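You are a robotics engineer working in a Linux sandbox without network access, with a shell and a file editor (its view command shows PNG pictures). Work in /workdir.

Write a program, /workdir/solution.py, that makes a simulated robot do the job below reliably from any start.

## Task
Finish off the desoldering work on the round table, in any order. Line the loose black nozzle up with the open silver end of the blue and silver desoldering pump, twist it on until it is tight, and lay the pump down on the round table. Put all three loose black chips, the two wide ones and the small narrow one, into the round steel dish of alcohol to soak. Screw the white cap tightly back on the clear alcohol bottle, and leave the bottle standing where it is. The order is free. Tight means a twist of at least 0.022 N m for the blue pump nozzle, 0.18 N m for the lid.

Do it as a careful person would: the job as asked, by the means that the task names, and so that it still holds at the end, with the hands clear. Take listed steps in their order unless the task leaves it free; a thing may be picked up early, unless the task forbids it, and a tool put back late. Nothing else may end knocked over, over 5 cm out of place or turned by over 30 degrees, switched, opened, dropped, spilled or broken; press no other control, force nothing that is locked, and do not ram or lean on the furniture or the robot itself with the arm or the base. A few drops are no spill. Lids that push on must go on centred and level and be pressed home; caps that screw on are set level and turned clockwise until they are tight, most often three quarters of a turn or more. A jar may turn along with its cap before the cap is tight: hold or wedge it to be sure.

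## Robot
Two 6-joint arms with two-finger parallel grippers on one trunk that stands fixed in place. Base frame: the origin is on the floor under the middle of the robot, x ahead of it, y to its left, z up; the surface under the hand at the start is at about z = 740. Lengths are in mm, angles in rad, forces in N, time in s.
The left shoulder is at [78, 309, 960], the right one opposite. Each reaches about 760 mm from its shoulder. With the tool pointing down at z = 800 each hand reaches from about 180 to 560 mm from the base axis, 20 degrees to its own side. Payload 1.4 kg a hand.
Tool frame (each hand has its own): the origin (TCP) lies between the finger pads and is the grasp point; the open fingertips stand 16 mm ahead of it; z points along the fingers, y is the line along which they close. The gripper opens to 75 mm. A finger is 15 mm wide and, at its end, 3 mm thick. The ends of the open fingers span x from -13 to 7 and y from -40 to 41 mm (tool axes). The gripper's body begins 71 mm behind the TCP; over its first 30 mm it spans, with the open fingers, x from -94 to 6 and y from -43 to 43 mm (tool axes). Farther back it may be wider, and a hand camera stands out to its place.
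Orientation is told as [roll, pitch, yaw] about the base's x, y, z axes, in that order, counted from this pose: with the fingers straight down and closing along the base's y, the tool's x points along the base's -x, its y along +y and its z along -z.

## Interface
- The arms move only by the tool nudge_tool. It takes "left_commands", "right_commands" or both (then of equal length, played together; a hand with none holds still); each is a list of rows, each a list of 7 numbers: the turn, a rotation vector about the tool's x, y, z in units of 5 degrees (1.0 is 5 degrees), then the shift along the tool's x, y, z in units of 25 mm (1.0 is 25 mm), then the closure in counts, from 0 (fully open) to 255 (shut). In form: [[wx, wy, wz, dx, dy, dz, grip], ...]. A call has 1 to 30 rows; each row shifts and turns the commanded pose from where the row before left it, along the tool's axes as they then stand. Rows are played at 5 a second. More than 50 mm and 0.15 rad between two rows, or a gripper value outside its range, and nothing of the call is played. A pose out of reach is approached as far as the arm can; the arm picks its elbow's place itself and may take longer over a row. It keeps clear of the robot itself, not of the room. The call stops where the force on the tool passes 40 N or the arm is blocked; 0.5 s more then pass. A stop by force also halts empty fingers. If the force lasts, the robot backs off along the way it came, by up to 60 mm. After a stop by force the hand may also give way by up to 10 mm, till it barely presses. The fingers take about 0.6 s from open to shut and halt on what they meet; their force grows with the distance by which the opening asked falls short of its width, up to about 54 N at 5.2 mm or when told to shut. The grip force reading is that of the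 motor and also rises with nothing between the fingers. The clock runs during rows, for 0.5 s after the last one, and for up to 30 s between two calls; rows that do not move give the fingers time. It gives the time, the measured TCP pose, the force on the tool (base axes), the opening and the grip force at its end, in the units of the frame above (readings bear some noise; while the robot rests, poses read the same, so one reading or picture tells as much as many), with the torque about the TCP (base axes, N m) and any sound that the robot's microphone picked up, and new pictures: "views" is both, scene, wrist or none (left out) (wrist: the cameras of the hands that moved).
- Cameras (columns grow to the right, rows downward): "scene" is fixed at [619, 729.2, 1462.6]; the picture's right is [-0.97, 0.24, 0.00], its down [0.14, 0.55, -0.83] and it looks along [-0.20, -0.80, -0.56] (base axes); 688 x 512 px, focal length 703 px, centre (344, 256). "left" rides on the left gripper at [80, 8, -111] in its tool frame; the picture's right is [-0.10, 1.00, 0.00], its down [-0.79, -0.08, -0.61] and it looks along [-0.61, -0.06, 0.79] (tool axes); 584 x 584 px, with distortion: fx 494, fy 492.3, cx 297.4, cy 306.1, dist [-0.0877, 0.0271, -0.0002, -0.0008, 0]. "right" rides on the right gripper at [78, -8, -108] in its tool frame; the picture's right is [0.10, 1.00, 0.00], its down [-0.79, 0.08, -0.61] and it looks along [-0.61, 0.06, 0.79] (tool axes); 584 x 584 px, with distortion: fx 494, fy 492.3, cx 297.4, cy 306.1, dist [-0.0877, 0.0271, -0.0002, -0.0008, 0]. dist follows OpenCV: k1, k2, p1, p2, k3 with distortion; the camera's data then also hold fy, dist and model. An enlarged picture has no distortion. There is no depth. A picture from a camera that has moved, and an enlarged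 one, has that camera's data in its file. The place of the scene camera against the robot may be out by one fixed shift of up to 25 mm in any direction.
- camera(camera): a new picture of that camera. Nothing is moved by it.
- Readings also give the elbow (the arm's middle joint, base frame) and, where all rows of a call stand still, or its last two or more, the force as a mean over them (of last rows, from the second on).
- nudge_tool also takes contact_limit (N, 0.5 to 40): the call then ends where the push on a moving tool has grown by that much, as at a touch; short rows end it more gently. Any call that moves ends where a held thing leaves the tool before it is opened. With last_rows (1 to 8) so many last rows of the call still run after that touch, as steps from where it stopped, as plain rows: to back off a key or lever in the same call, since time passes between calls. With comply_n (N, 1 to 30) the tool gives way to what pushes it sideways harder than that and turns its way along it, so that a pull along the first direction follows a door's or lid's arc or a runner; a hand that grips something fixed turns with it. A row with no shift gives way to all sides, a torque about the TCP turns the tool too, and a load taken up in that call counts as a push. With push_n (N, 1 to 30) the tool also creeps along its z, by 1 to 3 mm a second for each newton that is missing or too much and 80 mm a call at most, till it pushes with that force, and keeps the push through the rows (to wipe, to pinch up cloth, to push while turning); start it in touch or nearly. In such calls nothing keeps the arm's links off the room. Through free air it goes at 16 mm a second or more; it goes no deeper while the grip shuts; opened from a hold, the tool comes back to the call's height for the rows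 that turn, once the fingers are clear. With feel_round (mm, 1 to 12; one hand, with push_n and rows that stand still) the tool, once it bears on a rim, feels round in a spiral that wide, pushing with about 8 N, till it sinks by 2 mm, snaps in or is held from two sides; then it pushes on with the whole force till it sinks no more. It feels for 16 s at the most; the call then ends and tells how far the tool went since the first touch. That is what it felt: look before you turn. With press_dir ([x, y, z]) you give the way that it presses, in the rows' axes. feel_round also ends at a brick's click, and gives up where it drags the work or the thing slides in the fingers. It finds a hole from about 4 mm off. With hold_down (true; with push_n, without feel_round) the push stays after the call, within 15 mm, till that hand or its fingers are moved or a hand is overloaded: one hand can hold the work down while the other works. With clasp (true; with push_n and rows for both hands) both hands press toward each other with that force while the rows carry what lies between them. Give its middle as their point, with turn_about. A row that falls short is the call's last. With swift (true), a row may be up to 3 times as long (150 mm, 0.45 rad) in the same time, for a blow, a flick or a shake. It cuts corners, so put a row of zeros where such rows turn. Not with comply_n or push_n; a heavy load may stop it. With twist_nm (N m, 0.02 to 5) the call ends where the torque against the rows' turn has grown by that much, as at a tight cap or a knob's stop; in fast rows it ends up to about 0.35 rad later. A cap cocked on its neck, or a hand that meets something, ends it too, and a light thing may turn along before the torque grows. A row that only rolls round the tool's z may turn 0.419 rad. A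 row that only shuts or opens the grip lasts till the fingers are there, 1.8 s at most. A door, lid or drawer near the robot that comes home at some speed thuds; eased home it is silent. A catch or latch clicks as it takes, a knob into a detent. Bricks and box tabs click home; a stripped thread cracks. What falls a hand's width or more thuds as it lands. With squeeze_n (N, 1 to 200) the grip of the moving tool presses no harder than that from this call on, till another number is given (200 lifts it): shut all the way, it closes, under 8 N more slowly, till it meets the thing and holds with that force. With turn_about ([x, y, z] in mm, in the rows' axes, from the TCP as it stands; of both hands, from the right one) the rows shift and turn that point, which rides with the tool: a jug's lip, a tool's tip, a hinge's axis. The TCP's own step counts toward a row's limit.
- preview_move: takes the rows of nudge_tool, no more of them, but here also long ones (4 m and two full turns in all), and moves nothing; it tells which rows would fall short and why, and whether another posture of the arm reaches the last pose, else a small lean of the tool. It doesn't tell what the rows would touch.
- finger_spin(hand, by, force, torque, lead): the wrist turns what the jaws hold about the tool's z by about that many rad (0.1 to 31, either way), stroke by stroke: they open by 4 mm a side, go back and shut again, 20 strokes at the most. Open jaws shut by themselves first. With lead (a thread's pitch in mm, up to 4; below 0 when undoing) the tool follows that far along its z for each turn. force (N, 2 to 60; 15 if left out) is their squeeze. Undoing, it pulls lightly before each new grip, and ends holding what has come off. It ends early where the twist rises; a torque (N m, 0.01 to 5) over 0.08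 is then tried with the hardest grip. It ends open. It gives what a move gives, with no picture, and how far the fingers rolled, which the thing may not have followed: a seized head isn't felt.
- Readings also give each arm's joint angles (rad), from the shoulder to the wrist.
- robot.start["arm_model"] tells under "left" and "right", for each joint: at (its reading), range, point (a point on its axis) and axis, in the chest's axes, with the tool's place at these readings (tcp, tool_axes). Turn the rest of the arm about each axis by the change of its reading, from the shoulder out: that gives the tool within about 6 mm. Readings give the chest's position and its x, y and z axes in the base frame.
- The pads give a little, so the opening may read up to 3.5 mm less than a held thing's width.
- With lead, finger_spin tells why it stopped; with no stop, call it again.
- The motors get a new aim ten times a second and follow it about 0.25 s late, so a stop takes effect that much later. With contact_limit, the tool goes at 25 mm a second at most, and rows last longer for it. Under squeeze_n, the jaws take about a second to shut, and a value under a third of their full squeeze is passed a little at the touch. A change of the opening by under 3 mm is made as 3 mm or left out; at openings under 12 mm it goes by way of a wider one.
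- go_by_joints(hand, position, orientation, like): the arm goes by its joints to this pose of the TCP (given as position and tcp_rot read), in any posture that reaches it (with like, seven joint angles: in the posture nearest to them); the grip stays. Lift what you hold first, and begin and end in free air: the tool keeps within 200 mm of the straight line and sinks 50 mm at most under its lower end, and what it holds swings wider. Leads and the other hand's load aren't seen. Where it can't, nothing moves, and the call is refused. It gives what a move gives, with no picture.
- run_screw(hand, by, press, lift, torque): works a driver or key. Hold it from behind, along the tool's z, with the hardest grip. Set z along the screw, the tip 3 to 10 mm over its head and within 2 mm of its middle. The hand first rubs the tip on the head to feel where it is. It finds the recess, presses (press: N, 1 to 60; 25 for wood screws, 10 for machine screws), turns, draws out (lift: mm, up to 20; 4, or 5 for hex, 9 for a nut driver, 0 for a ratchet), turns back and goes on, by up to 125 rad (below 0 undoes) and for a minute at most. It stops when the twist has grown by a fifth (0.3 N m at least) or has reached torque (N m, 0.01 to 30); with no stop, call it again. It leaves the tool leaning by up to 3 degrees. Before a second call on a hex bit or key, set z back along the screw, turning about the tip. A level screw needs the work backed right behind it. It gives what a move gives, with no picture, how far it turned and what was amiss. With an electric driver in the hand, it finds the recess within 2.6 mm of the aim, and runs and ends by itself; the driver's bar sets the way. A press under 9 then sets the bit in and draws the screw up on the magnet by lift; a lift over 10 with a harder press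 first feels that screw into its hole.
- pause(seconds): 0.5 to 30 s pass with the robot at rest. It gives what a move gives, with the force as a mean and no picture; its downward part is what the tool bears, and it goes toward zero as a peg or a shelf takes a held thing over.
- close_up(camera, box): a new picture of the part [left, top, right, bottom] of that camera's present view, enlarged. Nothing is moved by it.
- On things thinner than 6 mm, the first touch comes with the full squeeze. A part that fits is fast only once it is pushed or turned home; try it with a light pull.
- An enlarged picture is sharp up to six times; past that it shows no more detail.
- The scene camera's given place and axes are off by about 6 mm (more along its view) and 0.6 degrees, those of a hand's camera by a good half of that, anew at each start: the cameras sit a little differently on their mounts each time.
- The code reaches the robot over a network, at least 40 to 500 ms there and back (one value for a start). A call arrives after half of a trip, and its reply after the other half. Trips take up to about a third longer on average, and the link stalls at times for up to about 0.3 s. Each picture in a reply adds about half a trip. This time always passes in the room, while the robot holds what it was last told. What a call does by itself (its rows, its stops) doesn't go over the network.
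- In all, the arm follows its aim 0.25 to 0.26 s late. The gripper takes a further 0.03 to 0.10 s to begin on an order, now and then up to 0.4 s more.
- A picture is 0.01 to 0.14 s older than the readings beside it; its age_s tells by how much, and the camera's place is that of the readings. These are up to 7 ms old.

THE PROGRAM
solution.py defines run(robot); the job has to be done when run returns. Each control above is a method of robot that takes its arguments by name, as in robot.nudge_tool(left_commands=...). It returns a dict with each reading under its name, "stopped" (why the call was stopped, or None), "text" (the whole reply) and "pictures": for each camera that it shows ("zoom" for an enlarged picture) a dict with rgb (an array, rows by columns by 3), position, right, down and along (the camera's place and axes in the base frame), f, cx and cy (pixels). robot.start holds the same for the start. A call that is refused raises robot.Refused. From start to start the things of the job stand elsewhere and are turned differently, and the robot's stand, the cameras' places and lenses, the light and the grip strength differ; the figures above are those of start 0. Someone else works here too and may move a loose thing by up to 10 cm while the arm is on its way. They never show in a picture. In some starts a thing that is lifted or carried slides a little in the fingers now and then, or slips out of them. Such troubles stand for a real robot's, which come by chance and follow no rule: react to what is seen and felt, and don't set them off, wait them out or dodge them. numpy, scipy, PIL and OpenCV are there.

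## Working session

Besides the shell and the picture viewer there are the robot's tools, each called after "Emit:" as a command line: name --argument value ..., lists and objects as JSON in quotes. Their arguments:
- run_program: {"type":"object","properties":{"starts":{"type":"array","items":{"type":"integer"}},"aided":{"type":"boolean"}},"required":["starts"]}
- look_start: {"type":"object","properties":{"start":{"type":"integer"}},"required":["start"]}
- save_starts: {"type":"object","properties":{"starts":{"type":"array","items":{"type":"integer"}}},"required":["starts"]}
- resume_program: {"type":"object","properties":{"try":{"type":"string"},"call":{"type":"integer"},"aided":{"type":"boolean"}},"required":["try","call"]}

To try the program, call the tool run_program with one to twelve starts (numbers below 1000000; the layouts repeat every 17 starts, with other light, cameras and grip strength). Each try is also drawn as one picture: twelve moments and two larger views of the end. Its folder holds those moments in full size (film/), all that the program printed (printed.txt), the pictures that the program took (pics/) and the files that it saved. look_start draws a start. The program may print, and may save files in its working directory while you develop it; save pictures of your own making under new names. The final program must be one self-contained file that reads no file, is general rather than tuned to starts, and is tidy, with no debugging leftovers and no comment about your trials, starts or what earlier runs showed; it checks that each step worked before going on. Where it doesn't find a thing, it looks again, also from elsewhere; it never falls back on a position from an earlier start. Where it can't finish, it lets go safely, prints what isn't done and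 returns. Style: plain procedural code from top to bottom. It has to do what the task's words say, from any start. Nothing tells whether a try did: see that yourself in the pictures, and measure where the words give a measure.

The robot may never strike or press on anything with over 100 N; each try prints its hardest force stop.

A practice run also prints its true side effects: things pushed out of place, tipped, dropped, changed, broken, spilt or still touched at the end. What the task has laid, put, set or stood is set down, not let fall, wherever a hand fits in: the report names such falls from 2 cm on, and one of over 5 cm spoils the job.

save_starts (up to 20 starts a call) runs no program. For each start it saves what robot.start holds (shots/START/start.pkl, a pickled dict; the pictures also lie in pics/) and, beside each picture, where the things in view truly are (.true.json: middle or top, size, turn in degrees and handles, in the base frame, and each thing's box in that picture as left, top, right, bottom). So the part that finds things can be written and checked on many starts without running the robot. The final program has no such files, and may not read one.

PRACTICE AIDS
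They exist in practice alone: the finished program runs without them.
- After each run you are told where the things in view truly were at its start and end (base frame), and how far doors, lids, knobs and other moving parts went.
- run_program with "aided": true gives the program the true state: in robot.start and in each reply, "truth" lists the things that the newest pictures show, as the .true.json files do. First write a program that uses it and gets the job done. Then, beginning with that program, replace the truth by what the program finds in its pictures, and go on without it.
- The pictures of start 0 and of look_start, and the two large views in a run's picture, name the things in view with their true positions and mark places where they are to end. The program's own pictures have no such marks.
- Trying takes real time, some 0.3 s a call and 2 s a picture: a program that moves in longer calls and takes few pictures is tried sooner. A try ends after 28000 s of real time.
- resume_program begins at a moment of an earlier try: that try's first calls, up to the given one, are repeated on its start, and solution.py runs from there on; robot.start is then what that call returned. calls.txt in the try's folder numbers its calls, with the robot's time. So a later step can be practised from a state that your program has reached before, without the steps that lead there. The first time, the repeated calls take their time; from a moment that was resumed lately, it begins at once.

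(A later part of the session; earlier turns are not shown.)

View /workdir/dev/m0.png

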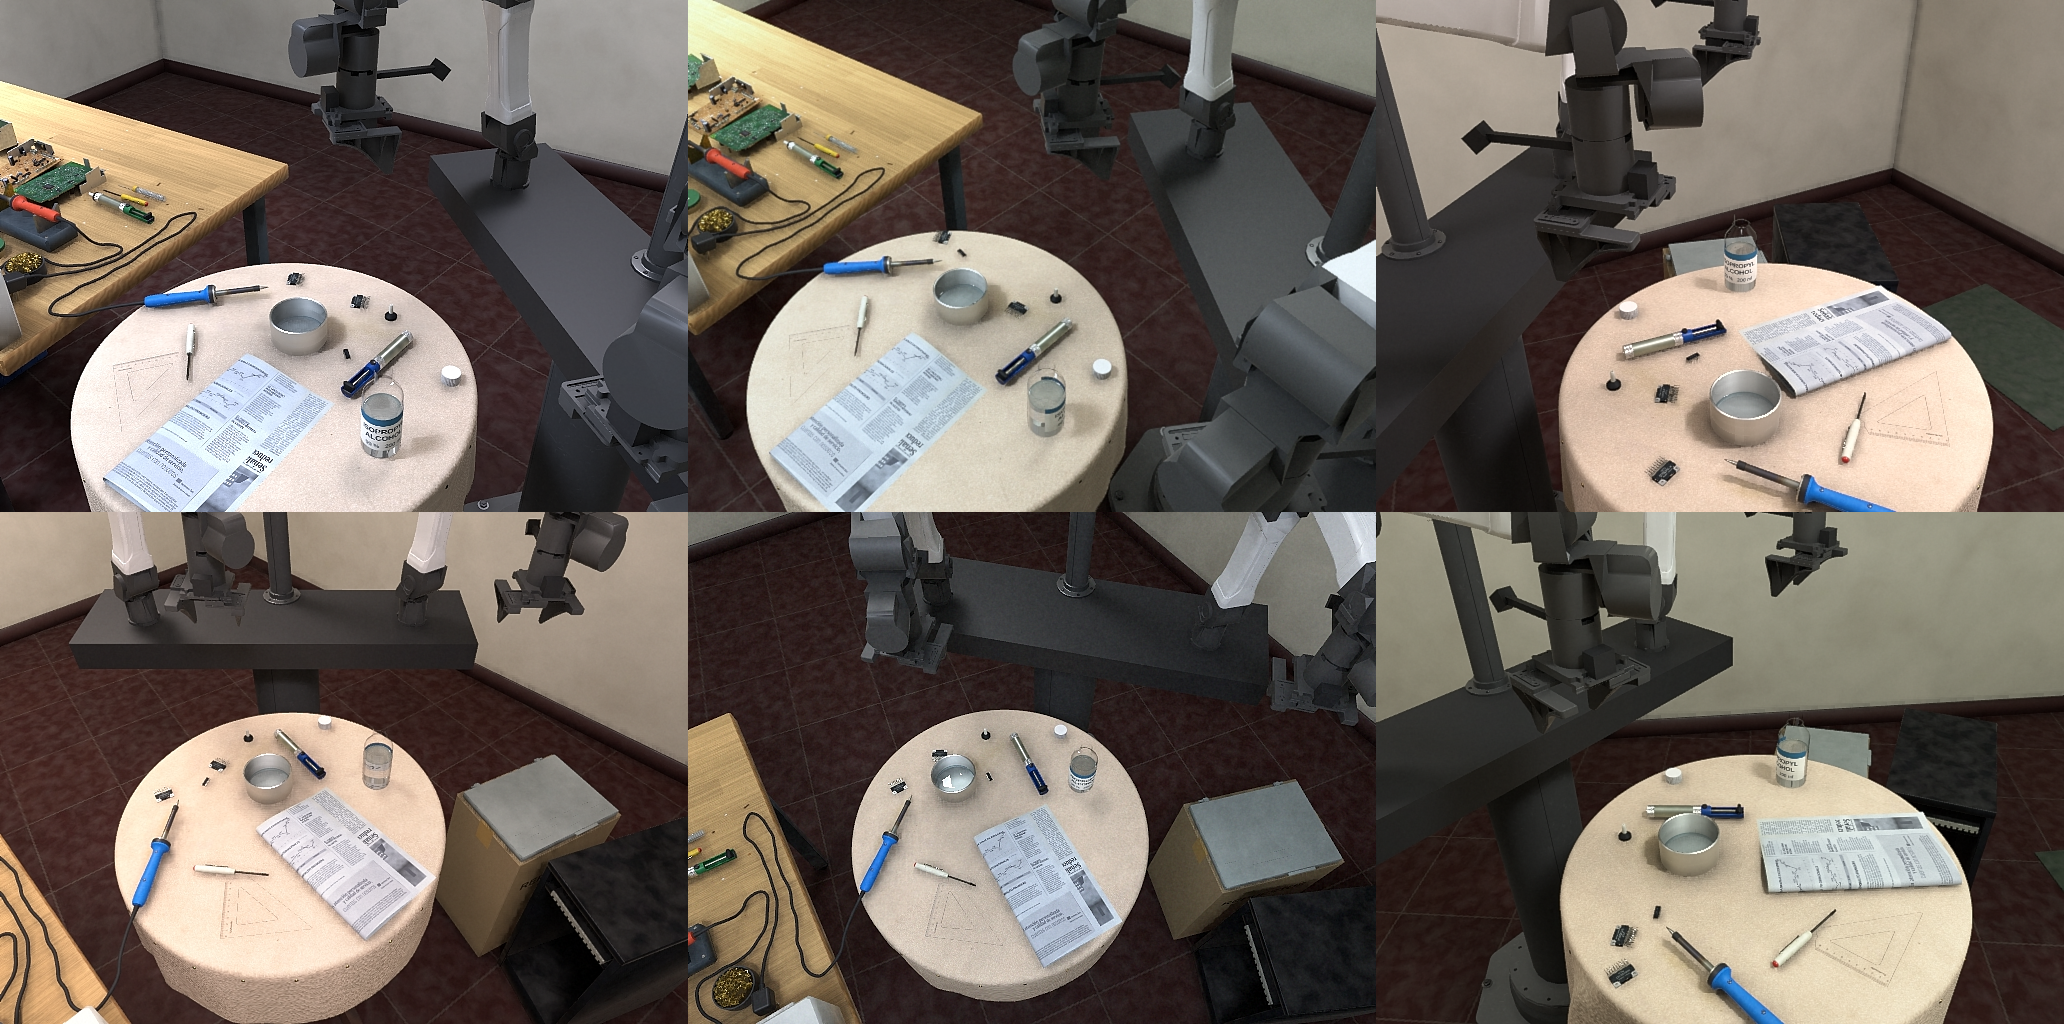

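View /workdir/dev/m1.png

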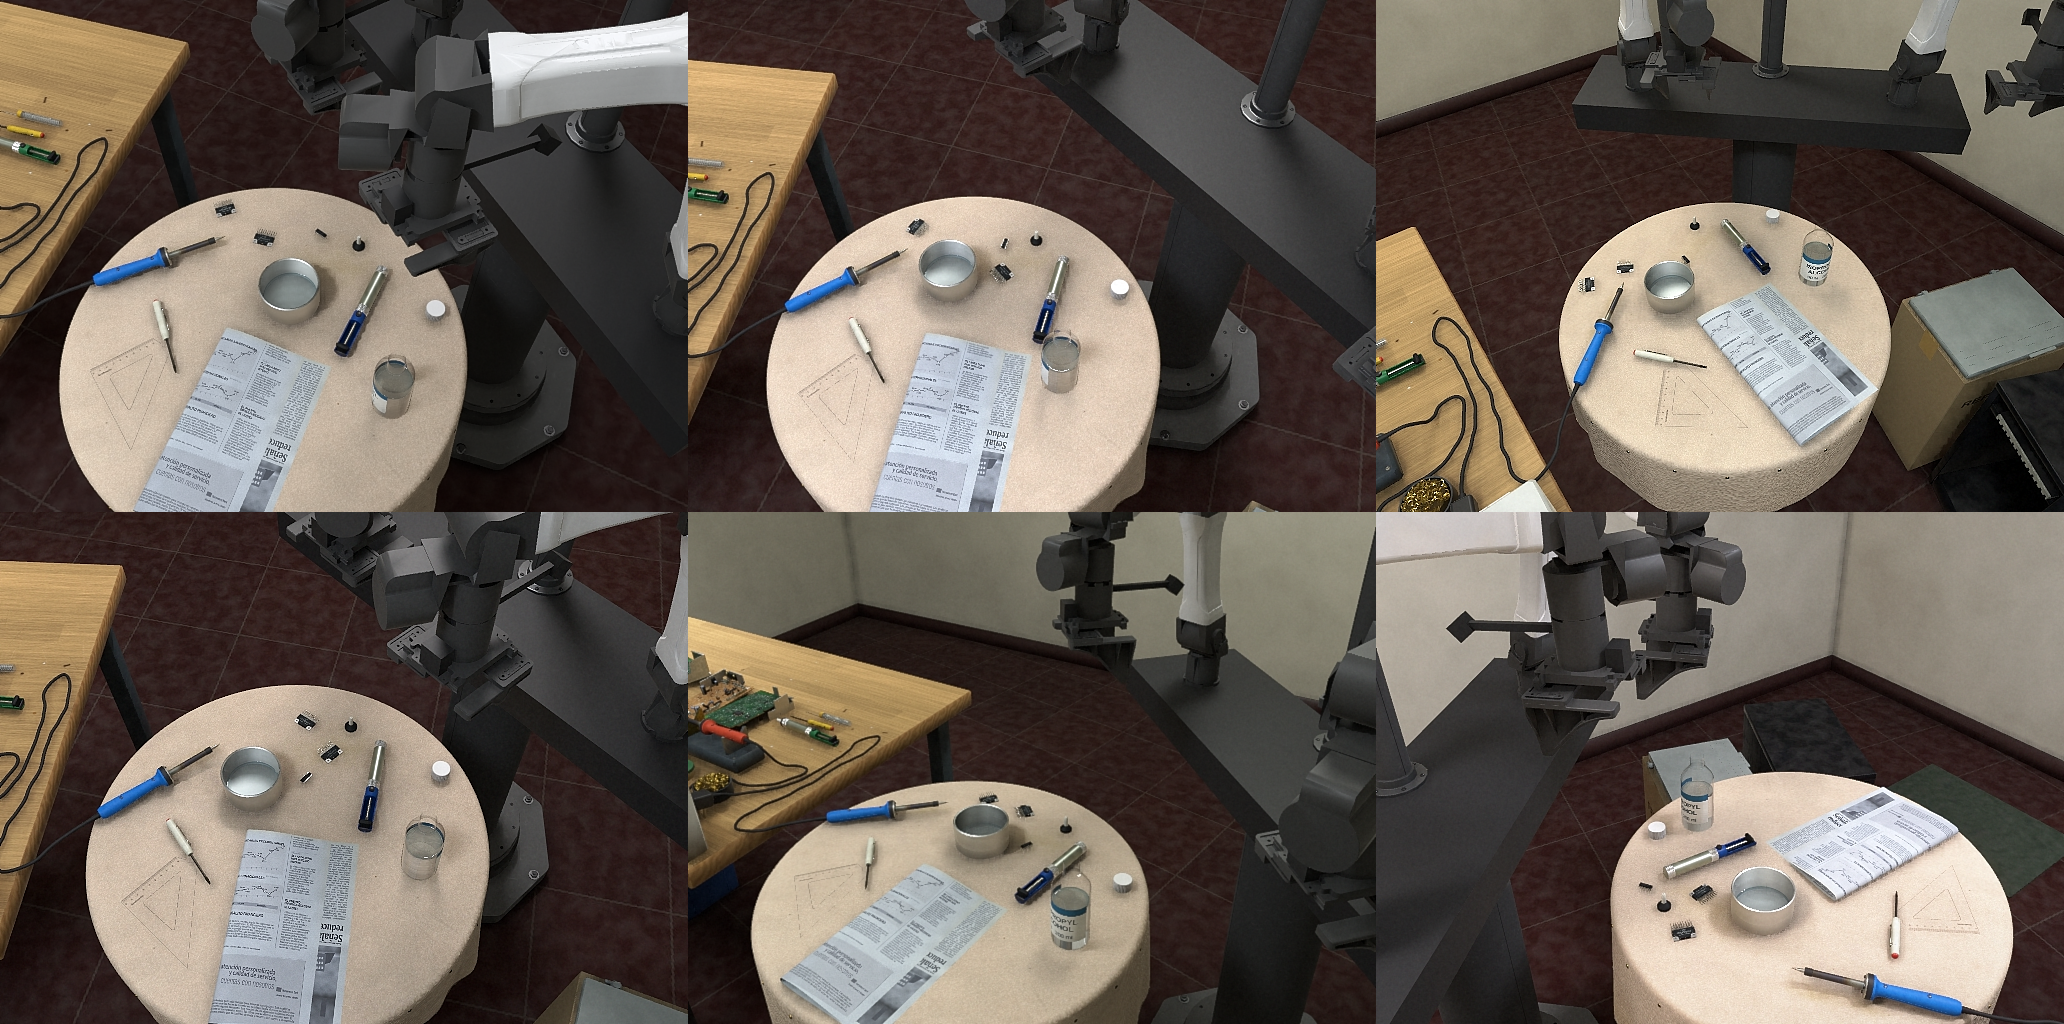

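View /workdir/dev/m2.png

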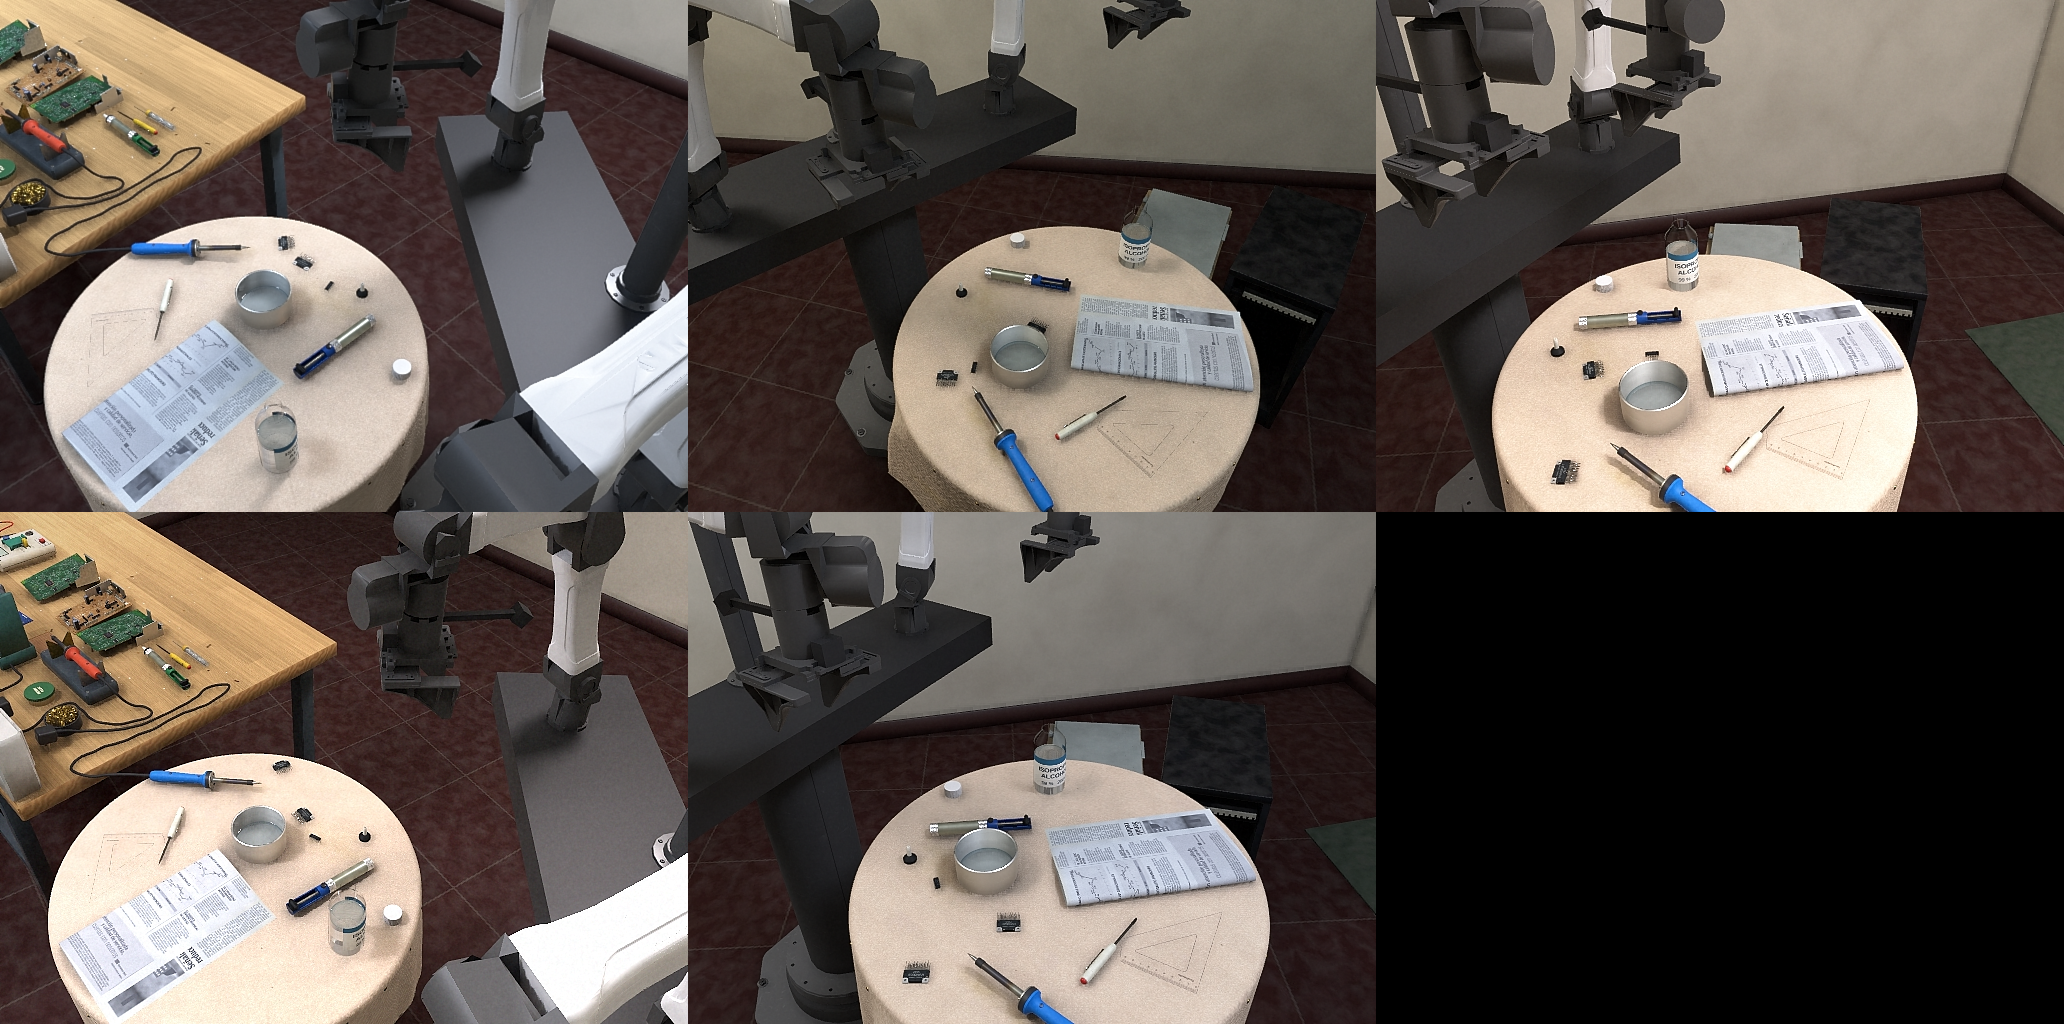

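```bash
cd /workdir; cat > solution.py <<'E'
import numpy as np, cv2
def run(robot):
    s=robot.start
    print(s.get('truth'))
    print([m for m in dir(robot) if not m.startswith('__')])
    for box in ([1600-1376,320,1720-1376,410],[1700-1376,205,1790-1376,300],[1600-1376,280,1660-1376,340],[1640-1376,340,1790-1376,450]):
        r=robot.close_up(camera='scene',box=box)
        p=r['pictures']['zoom']
        print({k:(v if k!='rgb' else v.shape) for k,v in p.items()})
        print(r['text'])
    r=robot.close_up(camera='right',box=[200,0,500,300])
    p=r['pictures']['zoom']
    print({k:(v if k!='rgb' else v.shape) for k,v in p.items()})
    print(r.keys())
E
```

```text
(no output)
```

Emit:
run_program --starts '[2]' --aided true

```text
start 2: the program ran to its end; ended at 2 s after 5 calls; force stops 0; side effects: none; picture: runs/002_start2/film.png
truly, at the start (base frame, mm): alcohol bottle middle [402.0, 195.0, 806.0], turned 1.0 degrees; salvaged KVM3618T driver chip middle [372.0, -81.0, 742.0], turned 101.0 degrees; wash dish middle [481.0, -99.0, 763.0], turned -45.0 degrees; salvaged KVM3618 driver chip middle [408.0, -202.0, 742.0], turned -112.0 degrees; logic chip middle [383.0, -3.0, 743.0], turned -127.0 degrees; blue desoldering pump middle [348.0, 21.0, 750.0], turned -52.0 degrees; round table top [495.0, 0.0, 740.0], turned -45.0 degrees; blue pump nozzle middle [297.0, -85.0, 753.0], turned -45.0 degrees; blue pump release button middle [360.0, 30.0, 761.0], slid to -0.0 (shut 0.0, open 2.0); lid middle [255.0, 71.0, 748.0], turned -45.0 degrees; blue pump plunger middle [399.0, 60.0, 753.0], slid to -0.0 (shut 0.0, open 26.0); blue soldering iron middle [588.0, -197.0, 755.0], turned -97.0 degrees; white pocket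 screwdriver middle [615.0, -74.0, 746.0], turned 174.0 degrees; newspaper middle [586.0, 100.0, 744.0], its own corners [[427.0, 76.0, 740.0], [454.0, 46.0, 740.0], [652.0, 227.0, 740.0], [626.0, 256.0, 740.0]], 57% lying open
truly, at the end (base frame, mm): alcohol bottle middle [402.0, 195.0, 806.0], turned 1.0 degrees; salvaged KVM3618T driver chip middle [372.0, -81.0, 742.0], turned 101.0 degrees; wash dish middle [481.0, -99.0, 763.0], turned -45.0 degrees; salvaged KVM3618 driver chip middle [408.0, -202.0, 742.0], turned -112.0 degrees; logic chip middle [383.0, -3.0, 743.0], turned -127.0 degrees; blue desoldering pump middle [348.0, 21.0, 750.0], turned -52.0 degrees; round table top [495.0, 0.0, 740.0], turned -45.0 degrees; blue pump nozzle middle [297.0, -85.0, 753.0], turned -45.0 degrees; blue pump release button middle [360.0, 30.0, 761.0], slid to -0.0 (shut 0.0, open 2.0); lid middle [255.0, 71.0, 748.0], turned -45.0 degrees; blue pump plunger middle [399.0, 60.0, 753.0], slid to -0.0 (shut 0.0, open 26.0); blue soldering iron middle [588.0, -197.0, 755.0], turned -97.0 degrees; white pocket screwdriver middle [615.0, -74.0, 746.0], turned 174.0 degrees; newspaper middle [586.0, 100.0, 744.0], its own corners [[427.0, 76.0, 740.0], [454.0, 46.0, 740.0], [652.0, 227.0, 740.0], [626.0, 256.0, 740.0]], 57% lying open
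truly, parts that move: blue pump release button slides from 0 (shut) to 2 (open) mm: -0 at the start, -0 to -0 on the way, -0 at the end; blue pump plunger slides from 0 (shut) to 26 (open) mm: -0 at the start, -0 to -0 on the way, -0 at the end
: [255.0, 71.0, 748.0], 'size': [28.0, 28.0, 16.0], 'yaw': -45.0, 'tilt': 0, 'foot_top_z': [740.0, 756.0]}, {'name': 'blue pump plunger', 'centre': [399.0, 60.0, 753.0], 'handles': [[406.0, 65.0, 756.0]], 'moves': 'slides', 'axis': [-0.79, -0.61, -0.01], 'now': -0.0, 'shut_open': [0.0, 26.0]}, {'name': 'blue soldering iron', 'centre': [588.0, -197.0, 755.0], 'size': [31.0, 31.0, 224.0], 'yaw': -97.0, 'tilt': 86, 'foot_top_z': [732.0, 777.0]}, {'name': 'white pocket screwdriver', 'centre': [615.0, -74.0, 746.0], 'size': [13.0, 11.0, 123.0], 'yaw': 174.0, 'tilt': 90, 'foot_top_z': [740.0, 751.0]}, {'name': 'newspaper', 'centre': [586.0, 100.0, 744.0], 'corners': [[626.0, 256.0, 740.0], [427.0, 76.0, 740.0], [535.0, -43.0, 744.0], [734.0, 136.0, 744.0]], 'top_z': 755.0, 'own_corners': [[427.0, 76.0, 740.0], [454.0, 46.0, 740.0], [652.0, 227.0, 740.0], [626.0, 256.0, 740.0]], 'lies_open': 0.57}]
['Refused', '_answer', '_n', 'start']
{'position': array([ 617.3, -668.6, 1345.1]), 'right': array([0.9608, 0.2773, 0.    ]), 'down': array([ 0.1472, -0.5099, -0.8476]), 'along': array([-0.235 ,  0.8143, -0.5307]), 'f': 3690.5, 'cx': 685.3, 'cy': -364.1, 'age_s': 0.022, 'rgb': (512, 688, 3)}
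5.69 times; it has an f, cx and cy of its own
{'position': array([ 617.3, -668.6, 1345.1]), 'right': array([0.9608, 0.2773, 0.    ]), 'down': array([ 0.1472, -0.5099, -0.8476]), 'along': array([-0.235 ,  0.8143, -0.5307]), 'f': 3496.3, 'cx': 209.3, 'cy': 274.9, 'age_s': 0.023, 'rgb': (512, 688, 3)}
5.39 times; it has an f, cx and cy of its own
{'position': array([ 617.3, -668.6, 1345.1]), 'right': array([0.9608, 0.2773, 0.    ]), 'down': array([ 0.1472, -0.5099, -0.8476]), 'along': array([-0.235 ,  0.8143, -0.5307]), 'f': 5535.8, 'cx': 1112.0, 'cy': -204.8, 'age_s': 0.052, 'rgb': (512, 688, 3)}
8.53 times; it has an f, cx and cy of its own
{'position': array([ 617.3, -668.6, 1345.1]), 'right': array([0.9608, 0.2773, 0.    ]), 'down': array([ 0.1472, -0.5099, -0.8476]), 'along': array([-0.235 ,  0.8143, -0.5307]), 'f': 2975.5, 'cx': 366.9, 'cy': -381.5, 'age_s': 0.023, 'rgb': (512, 688, 3)}
4.59 times; it has an f, cx and cy of its own
{'position': array([ 221.9, -147.5, 1095.7]), 'right': array([-0.0999,  0.9949,  0.0083]), 'down': array([0.7891, 0.0741, 0.6098]), 'along': array([ 0.6062,  0.0674, -0.7925]), 'f': 915.9, 'cx': 188.5, 'cy': 595.2, 'age_s': 0.02, 'rgb': (584, 584, 3)}
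dict_keys(['stopped', 'text', '1.85 times; it has an f, cx and cy of its own', 'truth', 'pictures'])
```

```bash
cd /workdir; ls -R runs/002_start2 | head -40; cat runs/002_start2/calls.txt; cat > dev/mont.py <<'E'
import sys,cv2,numpy as np
# usage: mont.py out cols scale files...
out,cols,sc=sys.argv[1],int(sys.argv[2]),float(sys.argv[3])
ims=[]
for f in sys.argv[4:]:
    im=cv2.imread(f)
    im=cv2.resize(im,None,fx=sc,fy=sc,interpolation=cv2.INTER_AREA if sc<1 else cv2.INTER_CUBIC)
    cv2.putText(im,'/'.join(f.split('/')[-3:]).replace('/pics','')[:-4],(4,14),0,0.45,(0,255,255),1)
    ims.append(im)
h=max(i.shape[0] for i in ims);w=max(i.shape[1] for i in ims)
rows=(len(ims)+cols-1)//cols
M=np.zeros((rows*h,cols*w,3),np.uint8)
for k,i in enumerate(ims):
    M[k//cols*h:k//cols*h+i.shape[0],k%cols*w:k%cols*w+i.shape[1]]=i
cv2.imwrite(out,M)
E
python3 dev/mont.py dev/v.png 2 1 $(ls runs/002_start2/pics/*zoom*.png | head -4)
```

```text
runs/002_start2:
calls.txt
film
film.png
pics
printed.txt
solution.py

runs/002_start2/film:
00_0s.png
01_0s.png
02_0s.png
03_0s.png
04_0s.png
05_0s.png
06_2s.png
07_2s.png
08_2s.png
09_2s.png
10_2s.png
11_2s.png

runs/002_start2/pics:
000_left.json
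000_left.png
000_right.json
000_right.png
000_scene.json
000_scene.png
001_zoom.json
001_zoom.png
002_zoom.json
002_zoom.png
003_zoom.json
003_zoom.png
004_zoom.json
004_zoom.png
005_zoom.json
005_zoom.png
1 0.2 s close_up
2 0.6 s close_up
3 1.1 s close_up
4 1.4 s close_up
5 1.8 s close_up
```

View /workdir/dev/v.png

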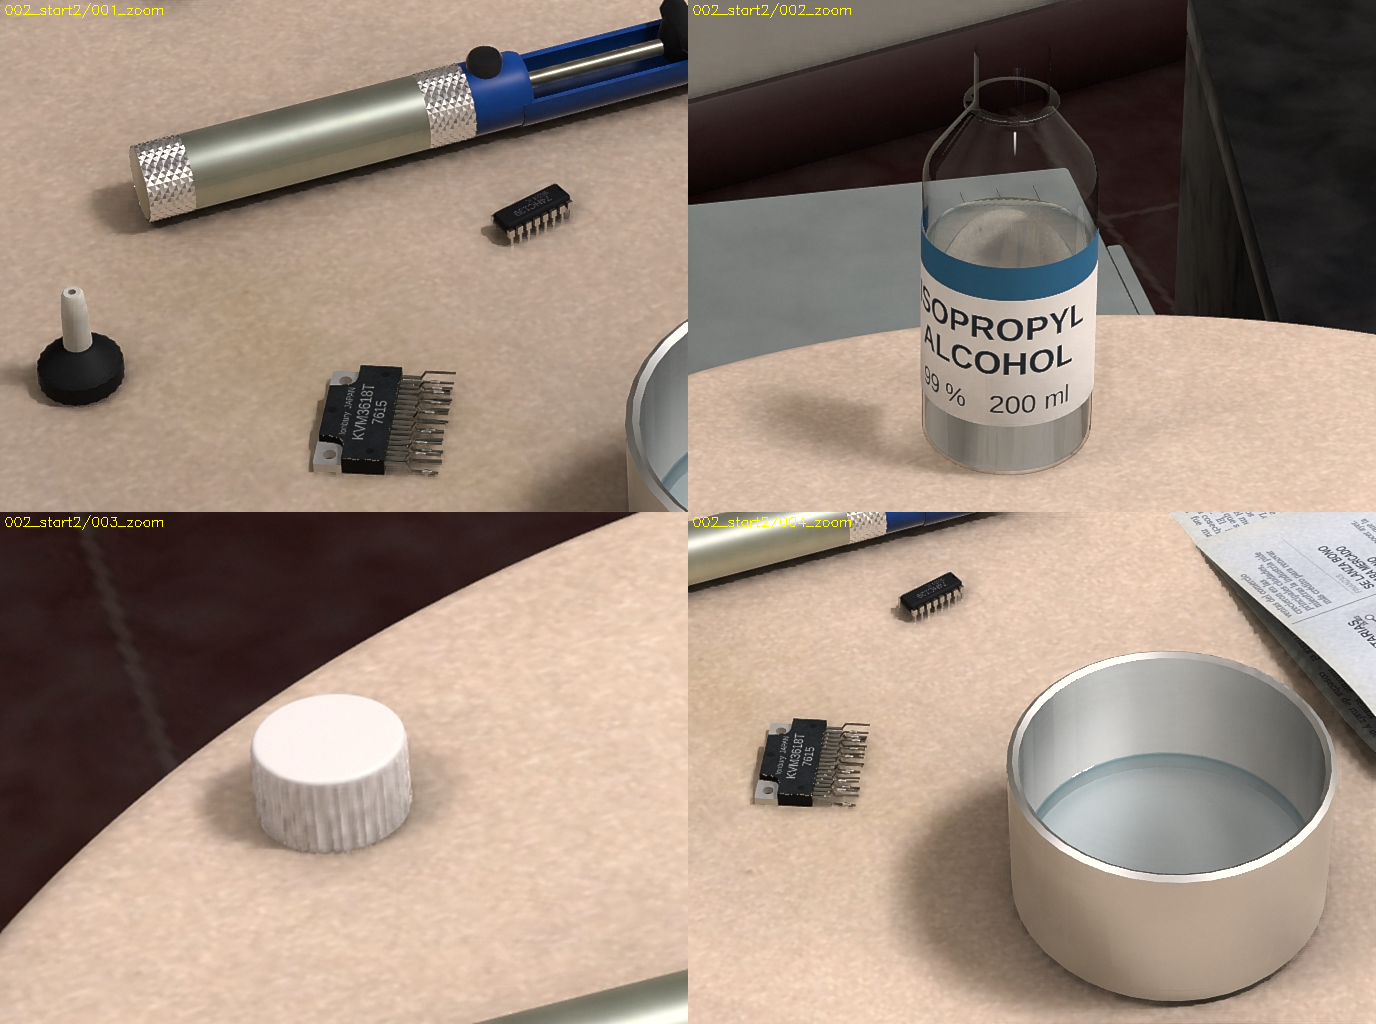

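```bash
cd /workdir; cat > dev/kin.py <<'E'
import numpy as np, cv2, pickle
from scipy.spatial.transform import Rotation as Rot
R0=np.diag([-1.,1.,-1.])
def rpy2R(r): return Rot.from_euler('xyz',r).as_matrix()@R0
def R2rpy(R): return Rot.from_matrix(R@R0).as_euler('xyz')
def rv(v): return Rot.from_rotvec(v).as_matrix()
def logR(R): return Rot.from_matrix(R).as_rotvec()
JI=[0,1,3,4,5,6]
class Arm:
    def __init__(s,start,h):
        m=start['arm_model'][h]; c=np.array(start['chest position'])
        s.at=np.array(m['at'])[JI]; s.rng=np.array(m['range'])[JI]
        s.pt=np.array(m['point'])[JI]+c; s.ax=np.array(m['axis'])[JI]; s.ax/=np.linalg.norm(s.ax,axis=1)[:,None]
        s.tcp=np.array(m['tcp'])+c
        U,_,V=np.linalg.svd(np.array(m['tool_axes']).T); s.R=U@V
    def fk(s,q,full=False):
        R=np.eye(3);t=np.zeros(3);P=[];A=[]
        for i in range(6):
            P.append(R@s.pt[i]+t);A.append(R@s.ax[i])
            Ri=cv2.Rodrigues(s.ax[i]*(q[i]-s.at[i]))[0]
            t=t+R@(s.pt[i]-Ri@s.pt[i]);R=R@Ri
        p=R@s.tcp+t;Rt=R@s.R
        return (p,Rt,np.array(P),np.array(A)) if full else (p,Rt)
    def ik(s,p,R,q0,it=60):
        q=np.array(q0,float)
        for _ in range(it):
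            pp,RR,P,A=s.fk(q,True)
            e=np.r_[p-pp,200*cv2.Rodrigues(R@RR.T)[0].ravel()]
            if np.linalg.norm(e)<0.05:break
            J=np.vstack([np.cross(A,pp-P).T,200*A.T])
            d=np.linalg.solve(J.T@J+100*np.eye(6),J.T@e)
            d*=min(1,0.4/np.abs(d).max())
            q=np.clip(q+d,s.rng[:,0],s.rng[:,1])
        return q,np.linalg.norm(e)
E
cat > dev/t1.py <<'E'
from kin import *
st=pickle.load(open('../shots/0/start.pkl','rb'))
for h in ('left','right'):
    a=Arm(st,h)
    print(h,a.fk(a.at), rpy2R(st[h+'_tcp_rot']).round(4))
    p,R,P,A=a.fk([0,0,np.pi/2,np.pi/2,np.pi/2,0],True); print(p.round(1),R.round(3),P.round(1),A.round(3),sep='\n')
a=Arm(st,'right')
for z in (756,880):
  for yaw in (0,0.8,1.57,2.4,3.14):
    best=None
    for r in range(300,800,10):
        ang=0.8
        p=np.array([60+r*np.cos(ang),-300+r*np.sin(ang),z])
        q,e=a.ik(p,rpy2R([0,0,yaw]),[ang,0.8,1.6,0.8,1.57,np.clip(ang-yaw,-2,2)])
        if e<1:best=r,q.round(2)
    print(z,yaw,best)
E
cd dev; python3 t1.py
```

```text
left (array([ 279.6,  437.7, 1016.6]), array([[-0.9999728 , -0.00720846,  0.00156106],
       [-0.0071911 ,  0.99991522,  0.01085591],
       [-0.00163918,  0.01084439, -0.99993985]])) [[-1.     -0.007   0.0019]
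 [-0.007   0.9999  0.011 ]
 [-0.002   0.011  -0.9999]]
[ 280.9  299.9 1043.8]
[[-1. -0. -0.]
 [-0.  1. -0.]
 [ 0. -0. -1.]]
[[  59.9  299.9  919.2]
 [  79.9  299.9  960.1]
 [  79.9  299.8 1224.1]
 [ 324.9  299.8 1284.1]
 [ 364.4  299.9 1210.1]
 [ 324.9  299.9 1174.8]]
[[ 0.  0. -1.]
 [-0.  1.  0.]
 [-0.  1. -0.]
 [-0.  1.  0.]
 [ 1.  0. -0.]
 [ 0. -0.  1.]]
right (array([ 327.9, -219.4,  984.5]), array([[-9.99998689e-01,  2.45916151e-04,  1.60074208e-03],
       [ 2.54076690e-04,  9.99986964e-01,  5.09976698e-03],
       [-1.59946710e-03,  5.10016700e-03, -9.99985715e-01]])) [[-1.    -0.     0.002]
 [-0.     1.     0.005]
 [-0.002  0.005 -1.   ]]
[ 280.9 -300.1 1043.8]
[[-1. -0.  0.]
 [-0.  1.  0.]
 [-0.  0. -1.]]
[[  59.9 -300.1  919.2]
 [  79.9 -300.1  960.1]
 [  79.9 -300.1 1224.1]
 [ 324.9 -300.1 1284.1]
 [ 364.4 -300.1 1210.1]
 [ 324.9 -300.1 1174.8]]
[[ 0.  0.  1.]
 [-0.  1.  0.]
 [-0.  1.  0.]
 [-0.  1.  0.]
 [-1. -0. -0.]
 [ 0.  0. -1.]]
756 0 (500, array([0.74, 1.39, 0.47, 1.29, 1.57, 0.74]))
756 0.8 (490, array([ 0.8 ,  1.44,  0.36,  1.34,  1.57, -0.  ]))
756 1.57 (500, array([ 0.86,  1.41,  0.43,  1.3 ,  1.57, -0.71]))
756 2.4 (530, array([ 0.88,  1.37,  0.5 ,  1.27,  1.57, -1.52]))
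756 3.14 None
880 0 (470, array([0.74, 1.07, 0.61, 1.46, 1.57, 0.74]))
880 0.8 (460, array([ 0.8 ,  1.1 ,  0.55,  1.49,  1.57, -0.  ]))
880 1.57 (470, array([ 0.86,  1.08,  0.59,  1.47,  1.57, -0.71]))
880 2.4 (500, array([ 0.89,  1.06,  0.62,  1.46,  1.57, -1.51]))
880 3.14 None
```

```bash
cd /workdir; cat > dev/lib0.py <<'E'
import numpy as np, cv2, pickle
from scipy.spatial.transform import Rotation as Rot
np.set_printoptions(precision=3,suppress=True,linewidth=200)
R0=np.diag([-1.,1.,-1.])
def rpy2R(r): return Rot.from_euler('xyz',r).as_matrix()@R0
def R2rpy(R): return Rot.from_matrix(R@R0).as_euler('xyz')
def rv(v): return Rot.from_rotvec(v).as_matrix()
def logR(R): return Rot.from_matrix(R).as_rotvec()
S={}; LOG=[]
def upd(r,tag=None):
    S.update({k:v for k,v in r.items() if k!='pictures'})
    LOG.append((tag,dict(S),r.get('pictures')))
    return r
def pose(h): return np.array(S[h+'_position']),rpy2R(S[h+'_tcp_rot'])
def rows_to(p0,R_0,p1,R_1,g,step=30,ang=0.12,n=None):
    w=logR(R_0.T@R_1)
    if n is None: n=int(max(1,np.ceil(np.linalg.norm(p1-p0)/step),np.ceil(np.linalg.norm(w)/ang)))
    rows=[];R=R_0
    for i in range(n):
        rows.append([*(w/n/np.radians(5)),*(R.T@(p1-p0)/n/25),g]);R=R@rv(w/n)
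    return [[float(x) for x in r] for r in rows]
G={'left':0,'right':0}
def move(robot,h,p,R,tag=None,step=30,**kw):
    p0,R_0=pose(h)
    rows=rows_to(p0,R_0,np.array(p,float),R,G[h],step)
    for i in range(0,len(rows),30):
        r=upd(robot.nudge_tool(**{h+'_commands':rows[i:i+30]},**kw),tag)
        if r['stopped']: print('STOP',r['stopped']);break
    p1,R1=pose(h)
    print(tag,h,'t',S['time_s'],'err',p1-p,np.degrees(logR(R1@R.T)),'F',S[h+'_force'],S[h+'_moment'],'q',S[h+'_joint angles'])
    return r
def dump(): pickle.dump(LOG,open('log.pkl','wb'))
E
cat > dev/e1.py <<'E'
def run(robot):
    upd(robot.start,'start')
    h='right'
    for i in range(2):
        r=upd(robot.nudge_tool(right_commands=[[0,0,0,0,0,0,0]]*2)); print(pose(h)[0],S['right_tcp_rot'],S['right_force'])
    print(r['text'])
    p,R=pose(h)
    for d in [1]*6+[-1]*8:
        r=upd(robot.nudge_tool(right_commands=[[0,0,0,d/25,0,0,0]])); print(d,pose(h)[0]-p,S['right_tcp_rot'],S['right_force'])
    for d in [1]*6+[-1]*8:
        r=upd(robot.nudge_tool(right_commands=[[0,0,0,0,d/25,0,0]])); print(d,pose(h)[0]-p,S['right_tcp_rot'],S['right_force'])
    for d in [1]*6+[-1]*8:
        r=upd(robot.nudge_tool(right_commands=[[0,0,0,0,0,d/25,0]])); print(d,pose(h)[0]-p,S['right_tcp_rot'],S['right_force'])
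    for p,rp in [([380,-150,900],[0,0,0]),([450,-150,900],[0,0,0]),([450,-100,900],[0,0,0.8]),([350,-50,900],[0,0,0.8]),([350,-50,820],[0,0,0.8]),([350,-50,820],[0,0,2.0]),([350,-100,850],[0,0,-0.8]),([520,-100,880],[0,-0.4,0.4]),([420,-50,950],[0,-0.3,0.6])]:
        move(robot,h,p,rpy2R(rp),'a')
        move(robot,h,p,rpy2R(rp),'b',views='wrist')
    move(robot,h,[300,-300,980],rpy2R([0,0,0]),'away')
    h='left'
    for p,rp in [([350,200,960],[0,0,-0.3]),([380,100,960],[0,-0.2,-0.6]),([320,50,900],[0,0,-0.6]),([340,0,830],[0,0,-2.0])]:
        move(robot,h,p,rpy2R(rp),'a')
        move(robot,h,p,rpy2R(rp),'b',views='both')
    dump()
E
cat dev/lib0.py dev/e1.py > solution.py
```

```text
(no output)
```

Emit:
run_program --starts '[2]' --aided true

```text
start 2: the program ran to its end; ended at 92 s after 71 calls; force stops 0; side effects: none; picture: runs/003_start2/film.png
truly, at the start (base frame, mm): alcohol bottle middle [402.0, 195.0, 806.0], turned 1.0 degrees; salvaged KVM3618T driver chip middle [372.0, -81.0, 742.0], turned 101.0 degrees; wash dish middle [481.0, -99.0, 763.0], turned -45.0 degrees; salvaged KVM3618 driver chip middle [408.0, -202.0, 742.0], turned -112.0 degrees; logic chip middle [383.0, -3.0, 743.0], turned -127.0 degrees; blue desoldering pump middle [348.0, 21.0, 750.0], turned -52.0 degrees; round table top [495.0, 0.0, 740.0], turned -45.0 degrees; blue pump nozzle middle [297.0, -85.0, 753.0], turned -45.0 degrees; blue pump release button middle [360.0, 30.0, 761.0], slid to -0.0 (shut 0.0, open 2.0); lid middle [255.0, 71.0, 748.0], turned -45.0 degrees; blue pump plunger middle [399.0, 60.0, 753.0], slid to -0.0 (shut 0.0, open 26.0); blue soldering iron middle [588.0, -197.0, 755.0], turned -97.0 degrees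; white pocket screwdriver middle [615.0, -74.0, 746.0], turned 174.0 degrees; newspaper middle [586.0, 100.0, 744.0], its own corners [[427.0, 76.0, 740.0], [454.0, 46.0, 740.0], [652.0, 227.0, 740.0], [626.0, 256.0, 740.0]], 57% lying open
truly, at the end (base frame, mm): alcohol bottle middle [402.0, 195.0, 806.0], turned 1.0 degrees; salvaged KVM3618T driver chip middle [372.0, -81.0, 742.0], turned 101.0 degrees; wash dish middle [481.0, -99.0, 763.0], turned -45.0 degrees; salvaged KVM3618 driver chip middle [408.0, -202.0, 742.0], turned -112.0 degrees; logic chip middle [383.0, -3.0, 743.0], turned -127.0 degrees; blue desoldering pump middle [348.0, 21.0, 750.0], turned -52.0 degrees; round table top [495.0, 0.0, 740.0], turned -45.0 degrees; blue pump release button middle [360.0, 30.0, 761.0], slid to -0.0 (shut 0.0, open 2.0); blue pump plunger middle [399.0, 60.0, 753.0], slid to -0.0 (shut 0.0, open 26.0); lid middle [255.0, 71.0, 748.0], turned -45.0 degrees; blue pump nozzle middle [297.0, -85.0, 753.0], turned -45.0 degrees; newspaper middle [586.0, 100.0, 744.0], its own corners [[427.0, 76.0, 740.0], [454.0, 46.0, 740.0], [652.0, 227.0, 740.0], [626.0, 256.0, 740.0]], 57% lying open; white pocket screwdriver middle [615.0, -74.0, 746.0], turned 174.0 degrees; blue soldering iron middle [588.0, -197.0, 755.0], turned -97.0 degrees; set square middle [695.0, -33.0, 741.0], turned -45.0 degrees
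truly, parts that move: blue pump release button slides from 0 (shut) to 2 (open) mm: -0 at the start, -0 to -0 on the way, -0 at the end; blue pump plunger slides from 0 (shut) to 26 (open) mm: -0 at the start, -0 to -0 on the way, -0 at the end
 0.932, 1.571, -0.075]
a right t 60.0 err [-0.4 -4.4 -8.7] [-0.974  0.751 -0.005] F [4.3, 4.1, -1.2] [0.04, -0.01, -0.06] q [0.812, 0.641, 0.0, 1.67, 0.853, 1.574, -1.189]
b right t 61.0 err [-0.1 -0.3 -0.6] [-0.104 -0.048  0.286] F [1.4, 0.7, -1.3] [-0.01, -0.02, 0.06] q [0.819, 0.616, 0.0, 1.67, 0.853, 1.573, -1.187]
a right t 66.8 err [-0.9  1.4  2.3] [0.325 0.077 0.343] F [0.2, 1.2, -0.7] [-0.01, 0.0, 0.05] q [0.485, 0.442, 0.0, 1.803, 0.894, 1.564, 1.279]
b right t 67.8 err [-0.6  0.8  1.7] [0.203 0.038 0.229] F [-2.7, -2.0, -0.9] [0.14, -0.06, 0.04] q [0.485, 0.443, 0.0, 1.805, 0.894, 1.567, 1.281]
a right t 70.9 err [-0.3 -3.4  6.7] [-0.186 -0.512 -0.788] F [1.8, 1.7, 0.4] [-0.07, 0.03, -0.06] q [0.408, 0.726, 0.0, 1.215, 0.794, 1.585, 0.016]
b right t 71.8 err [-0.5 -0.5 -0.6] [-0.239  0.024 -0.204] F [-5.2, -1.3, 0.8] [-0.07, 0.02, -0.03] q [0.41, 0.744, 0.0, 1.213, 0.787, 1.58, 0.012]
a right t 73.7 err [  2.   -1.1 -11.5] [-0.293  0.911  0.312] F [-1.4, -1.5, -2.1] [0.02, -0.06, -0.02] q [0.6, 0.567, 0.0, 1.248, 1.042, 1.566, -0.003]
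b right t 74.7 err [ 0.8 -0.4  0.6] [0.226 0.155 0.314] F [0.1, 0.2, -1.5] [0.03, -0.04, -0.01] q [0.604, 0.55, 0.0, 1.229, 1.063, 1.566, 0.0]
away right t 77.6 err [0.2 2.4 1.3] [ 0.57  -1.205 -0.28 ] F [5.6, 0.1, 1.9] [0.03, -0.04, -0.05] q [0.002, 0.026, 0.0, 1.791, 1.304, 1.56, 0.007]
a left t 80.3 err [-2.2  2.   2.7] [-0.274  0.085 -0.   ] F [-4.9, 2.2, -1.8] [-0.01, 0.02, -0.06] q [0.323, 0.291, 0.0, 1.559, 1.292, 1.566, 0.023]
b left t 81.3 err [-0.3  0.2 -0.2] [ 0.219 -0.068 -0.229] F [-4.6, 3.3, -0.6] [-0.01, 0.04, 0.02] q [0.33, 0.302, 0.0, 1.555, 1.285, 1.574, 0.026]
a left t 83.2 err [ 2.7  0.9 -1.2] [0.032 0.047 0.745] F [-7.1, 5.0, -2.2] [0.01, -0.01, 0.06] q [0.553, 0.4, 0.0, 1.412, 1.131, 1.564, -0.031]
b left t 84.2 err [ 3.2 -2.2  0.1] [-0.036 -0.253  0.195] F [3.6, -0.7, 1.8] [-0.02, 0.01, 0.06] q [0.56, 0.4, 0.0, 1.407, 1.131, 1.564, -0.037]
a left t 86.0 err [-0.9 -1.2  2.7] [-0.825 -0.682 -1.034] F [2.0, -1.6, 1.6] [0.02, 0.05, -0.06] q [0.752, 0.524, 0.0, 1.468, 1.133, 1.567, 0.134]
b left t 87.0 err [-3.9  1.  -3.8] [ 0.71   0.833 -0.116] F [1.9, 0.6, -0.6] [0.0, 0.07, -0.08] q [0.752, 0.548, 0.0, 1.461, 1.152, 1.569, 0.148]
a left t 90.4 err [1.8 0.9 2.5] [-0.216 -0.343  0.974] F [3.3, -2.3, 0.1] [0.04, 0.08, 0.1] q [0.909, 0.71, 0.0, 1.456, 0.97, 1.573, -1.072]
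b left t 91.4 err [0.4 0.1 0.2] [0. 0. 0.] F [-1.1, 1.1, 0.7] [0.0, 0.06, 0.04] q [0.915, 0.716, 0.0, 1.456, 0.97, 1.571, -1.086]
```

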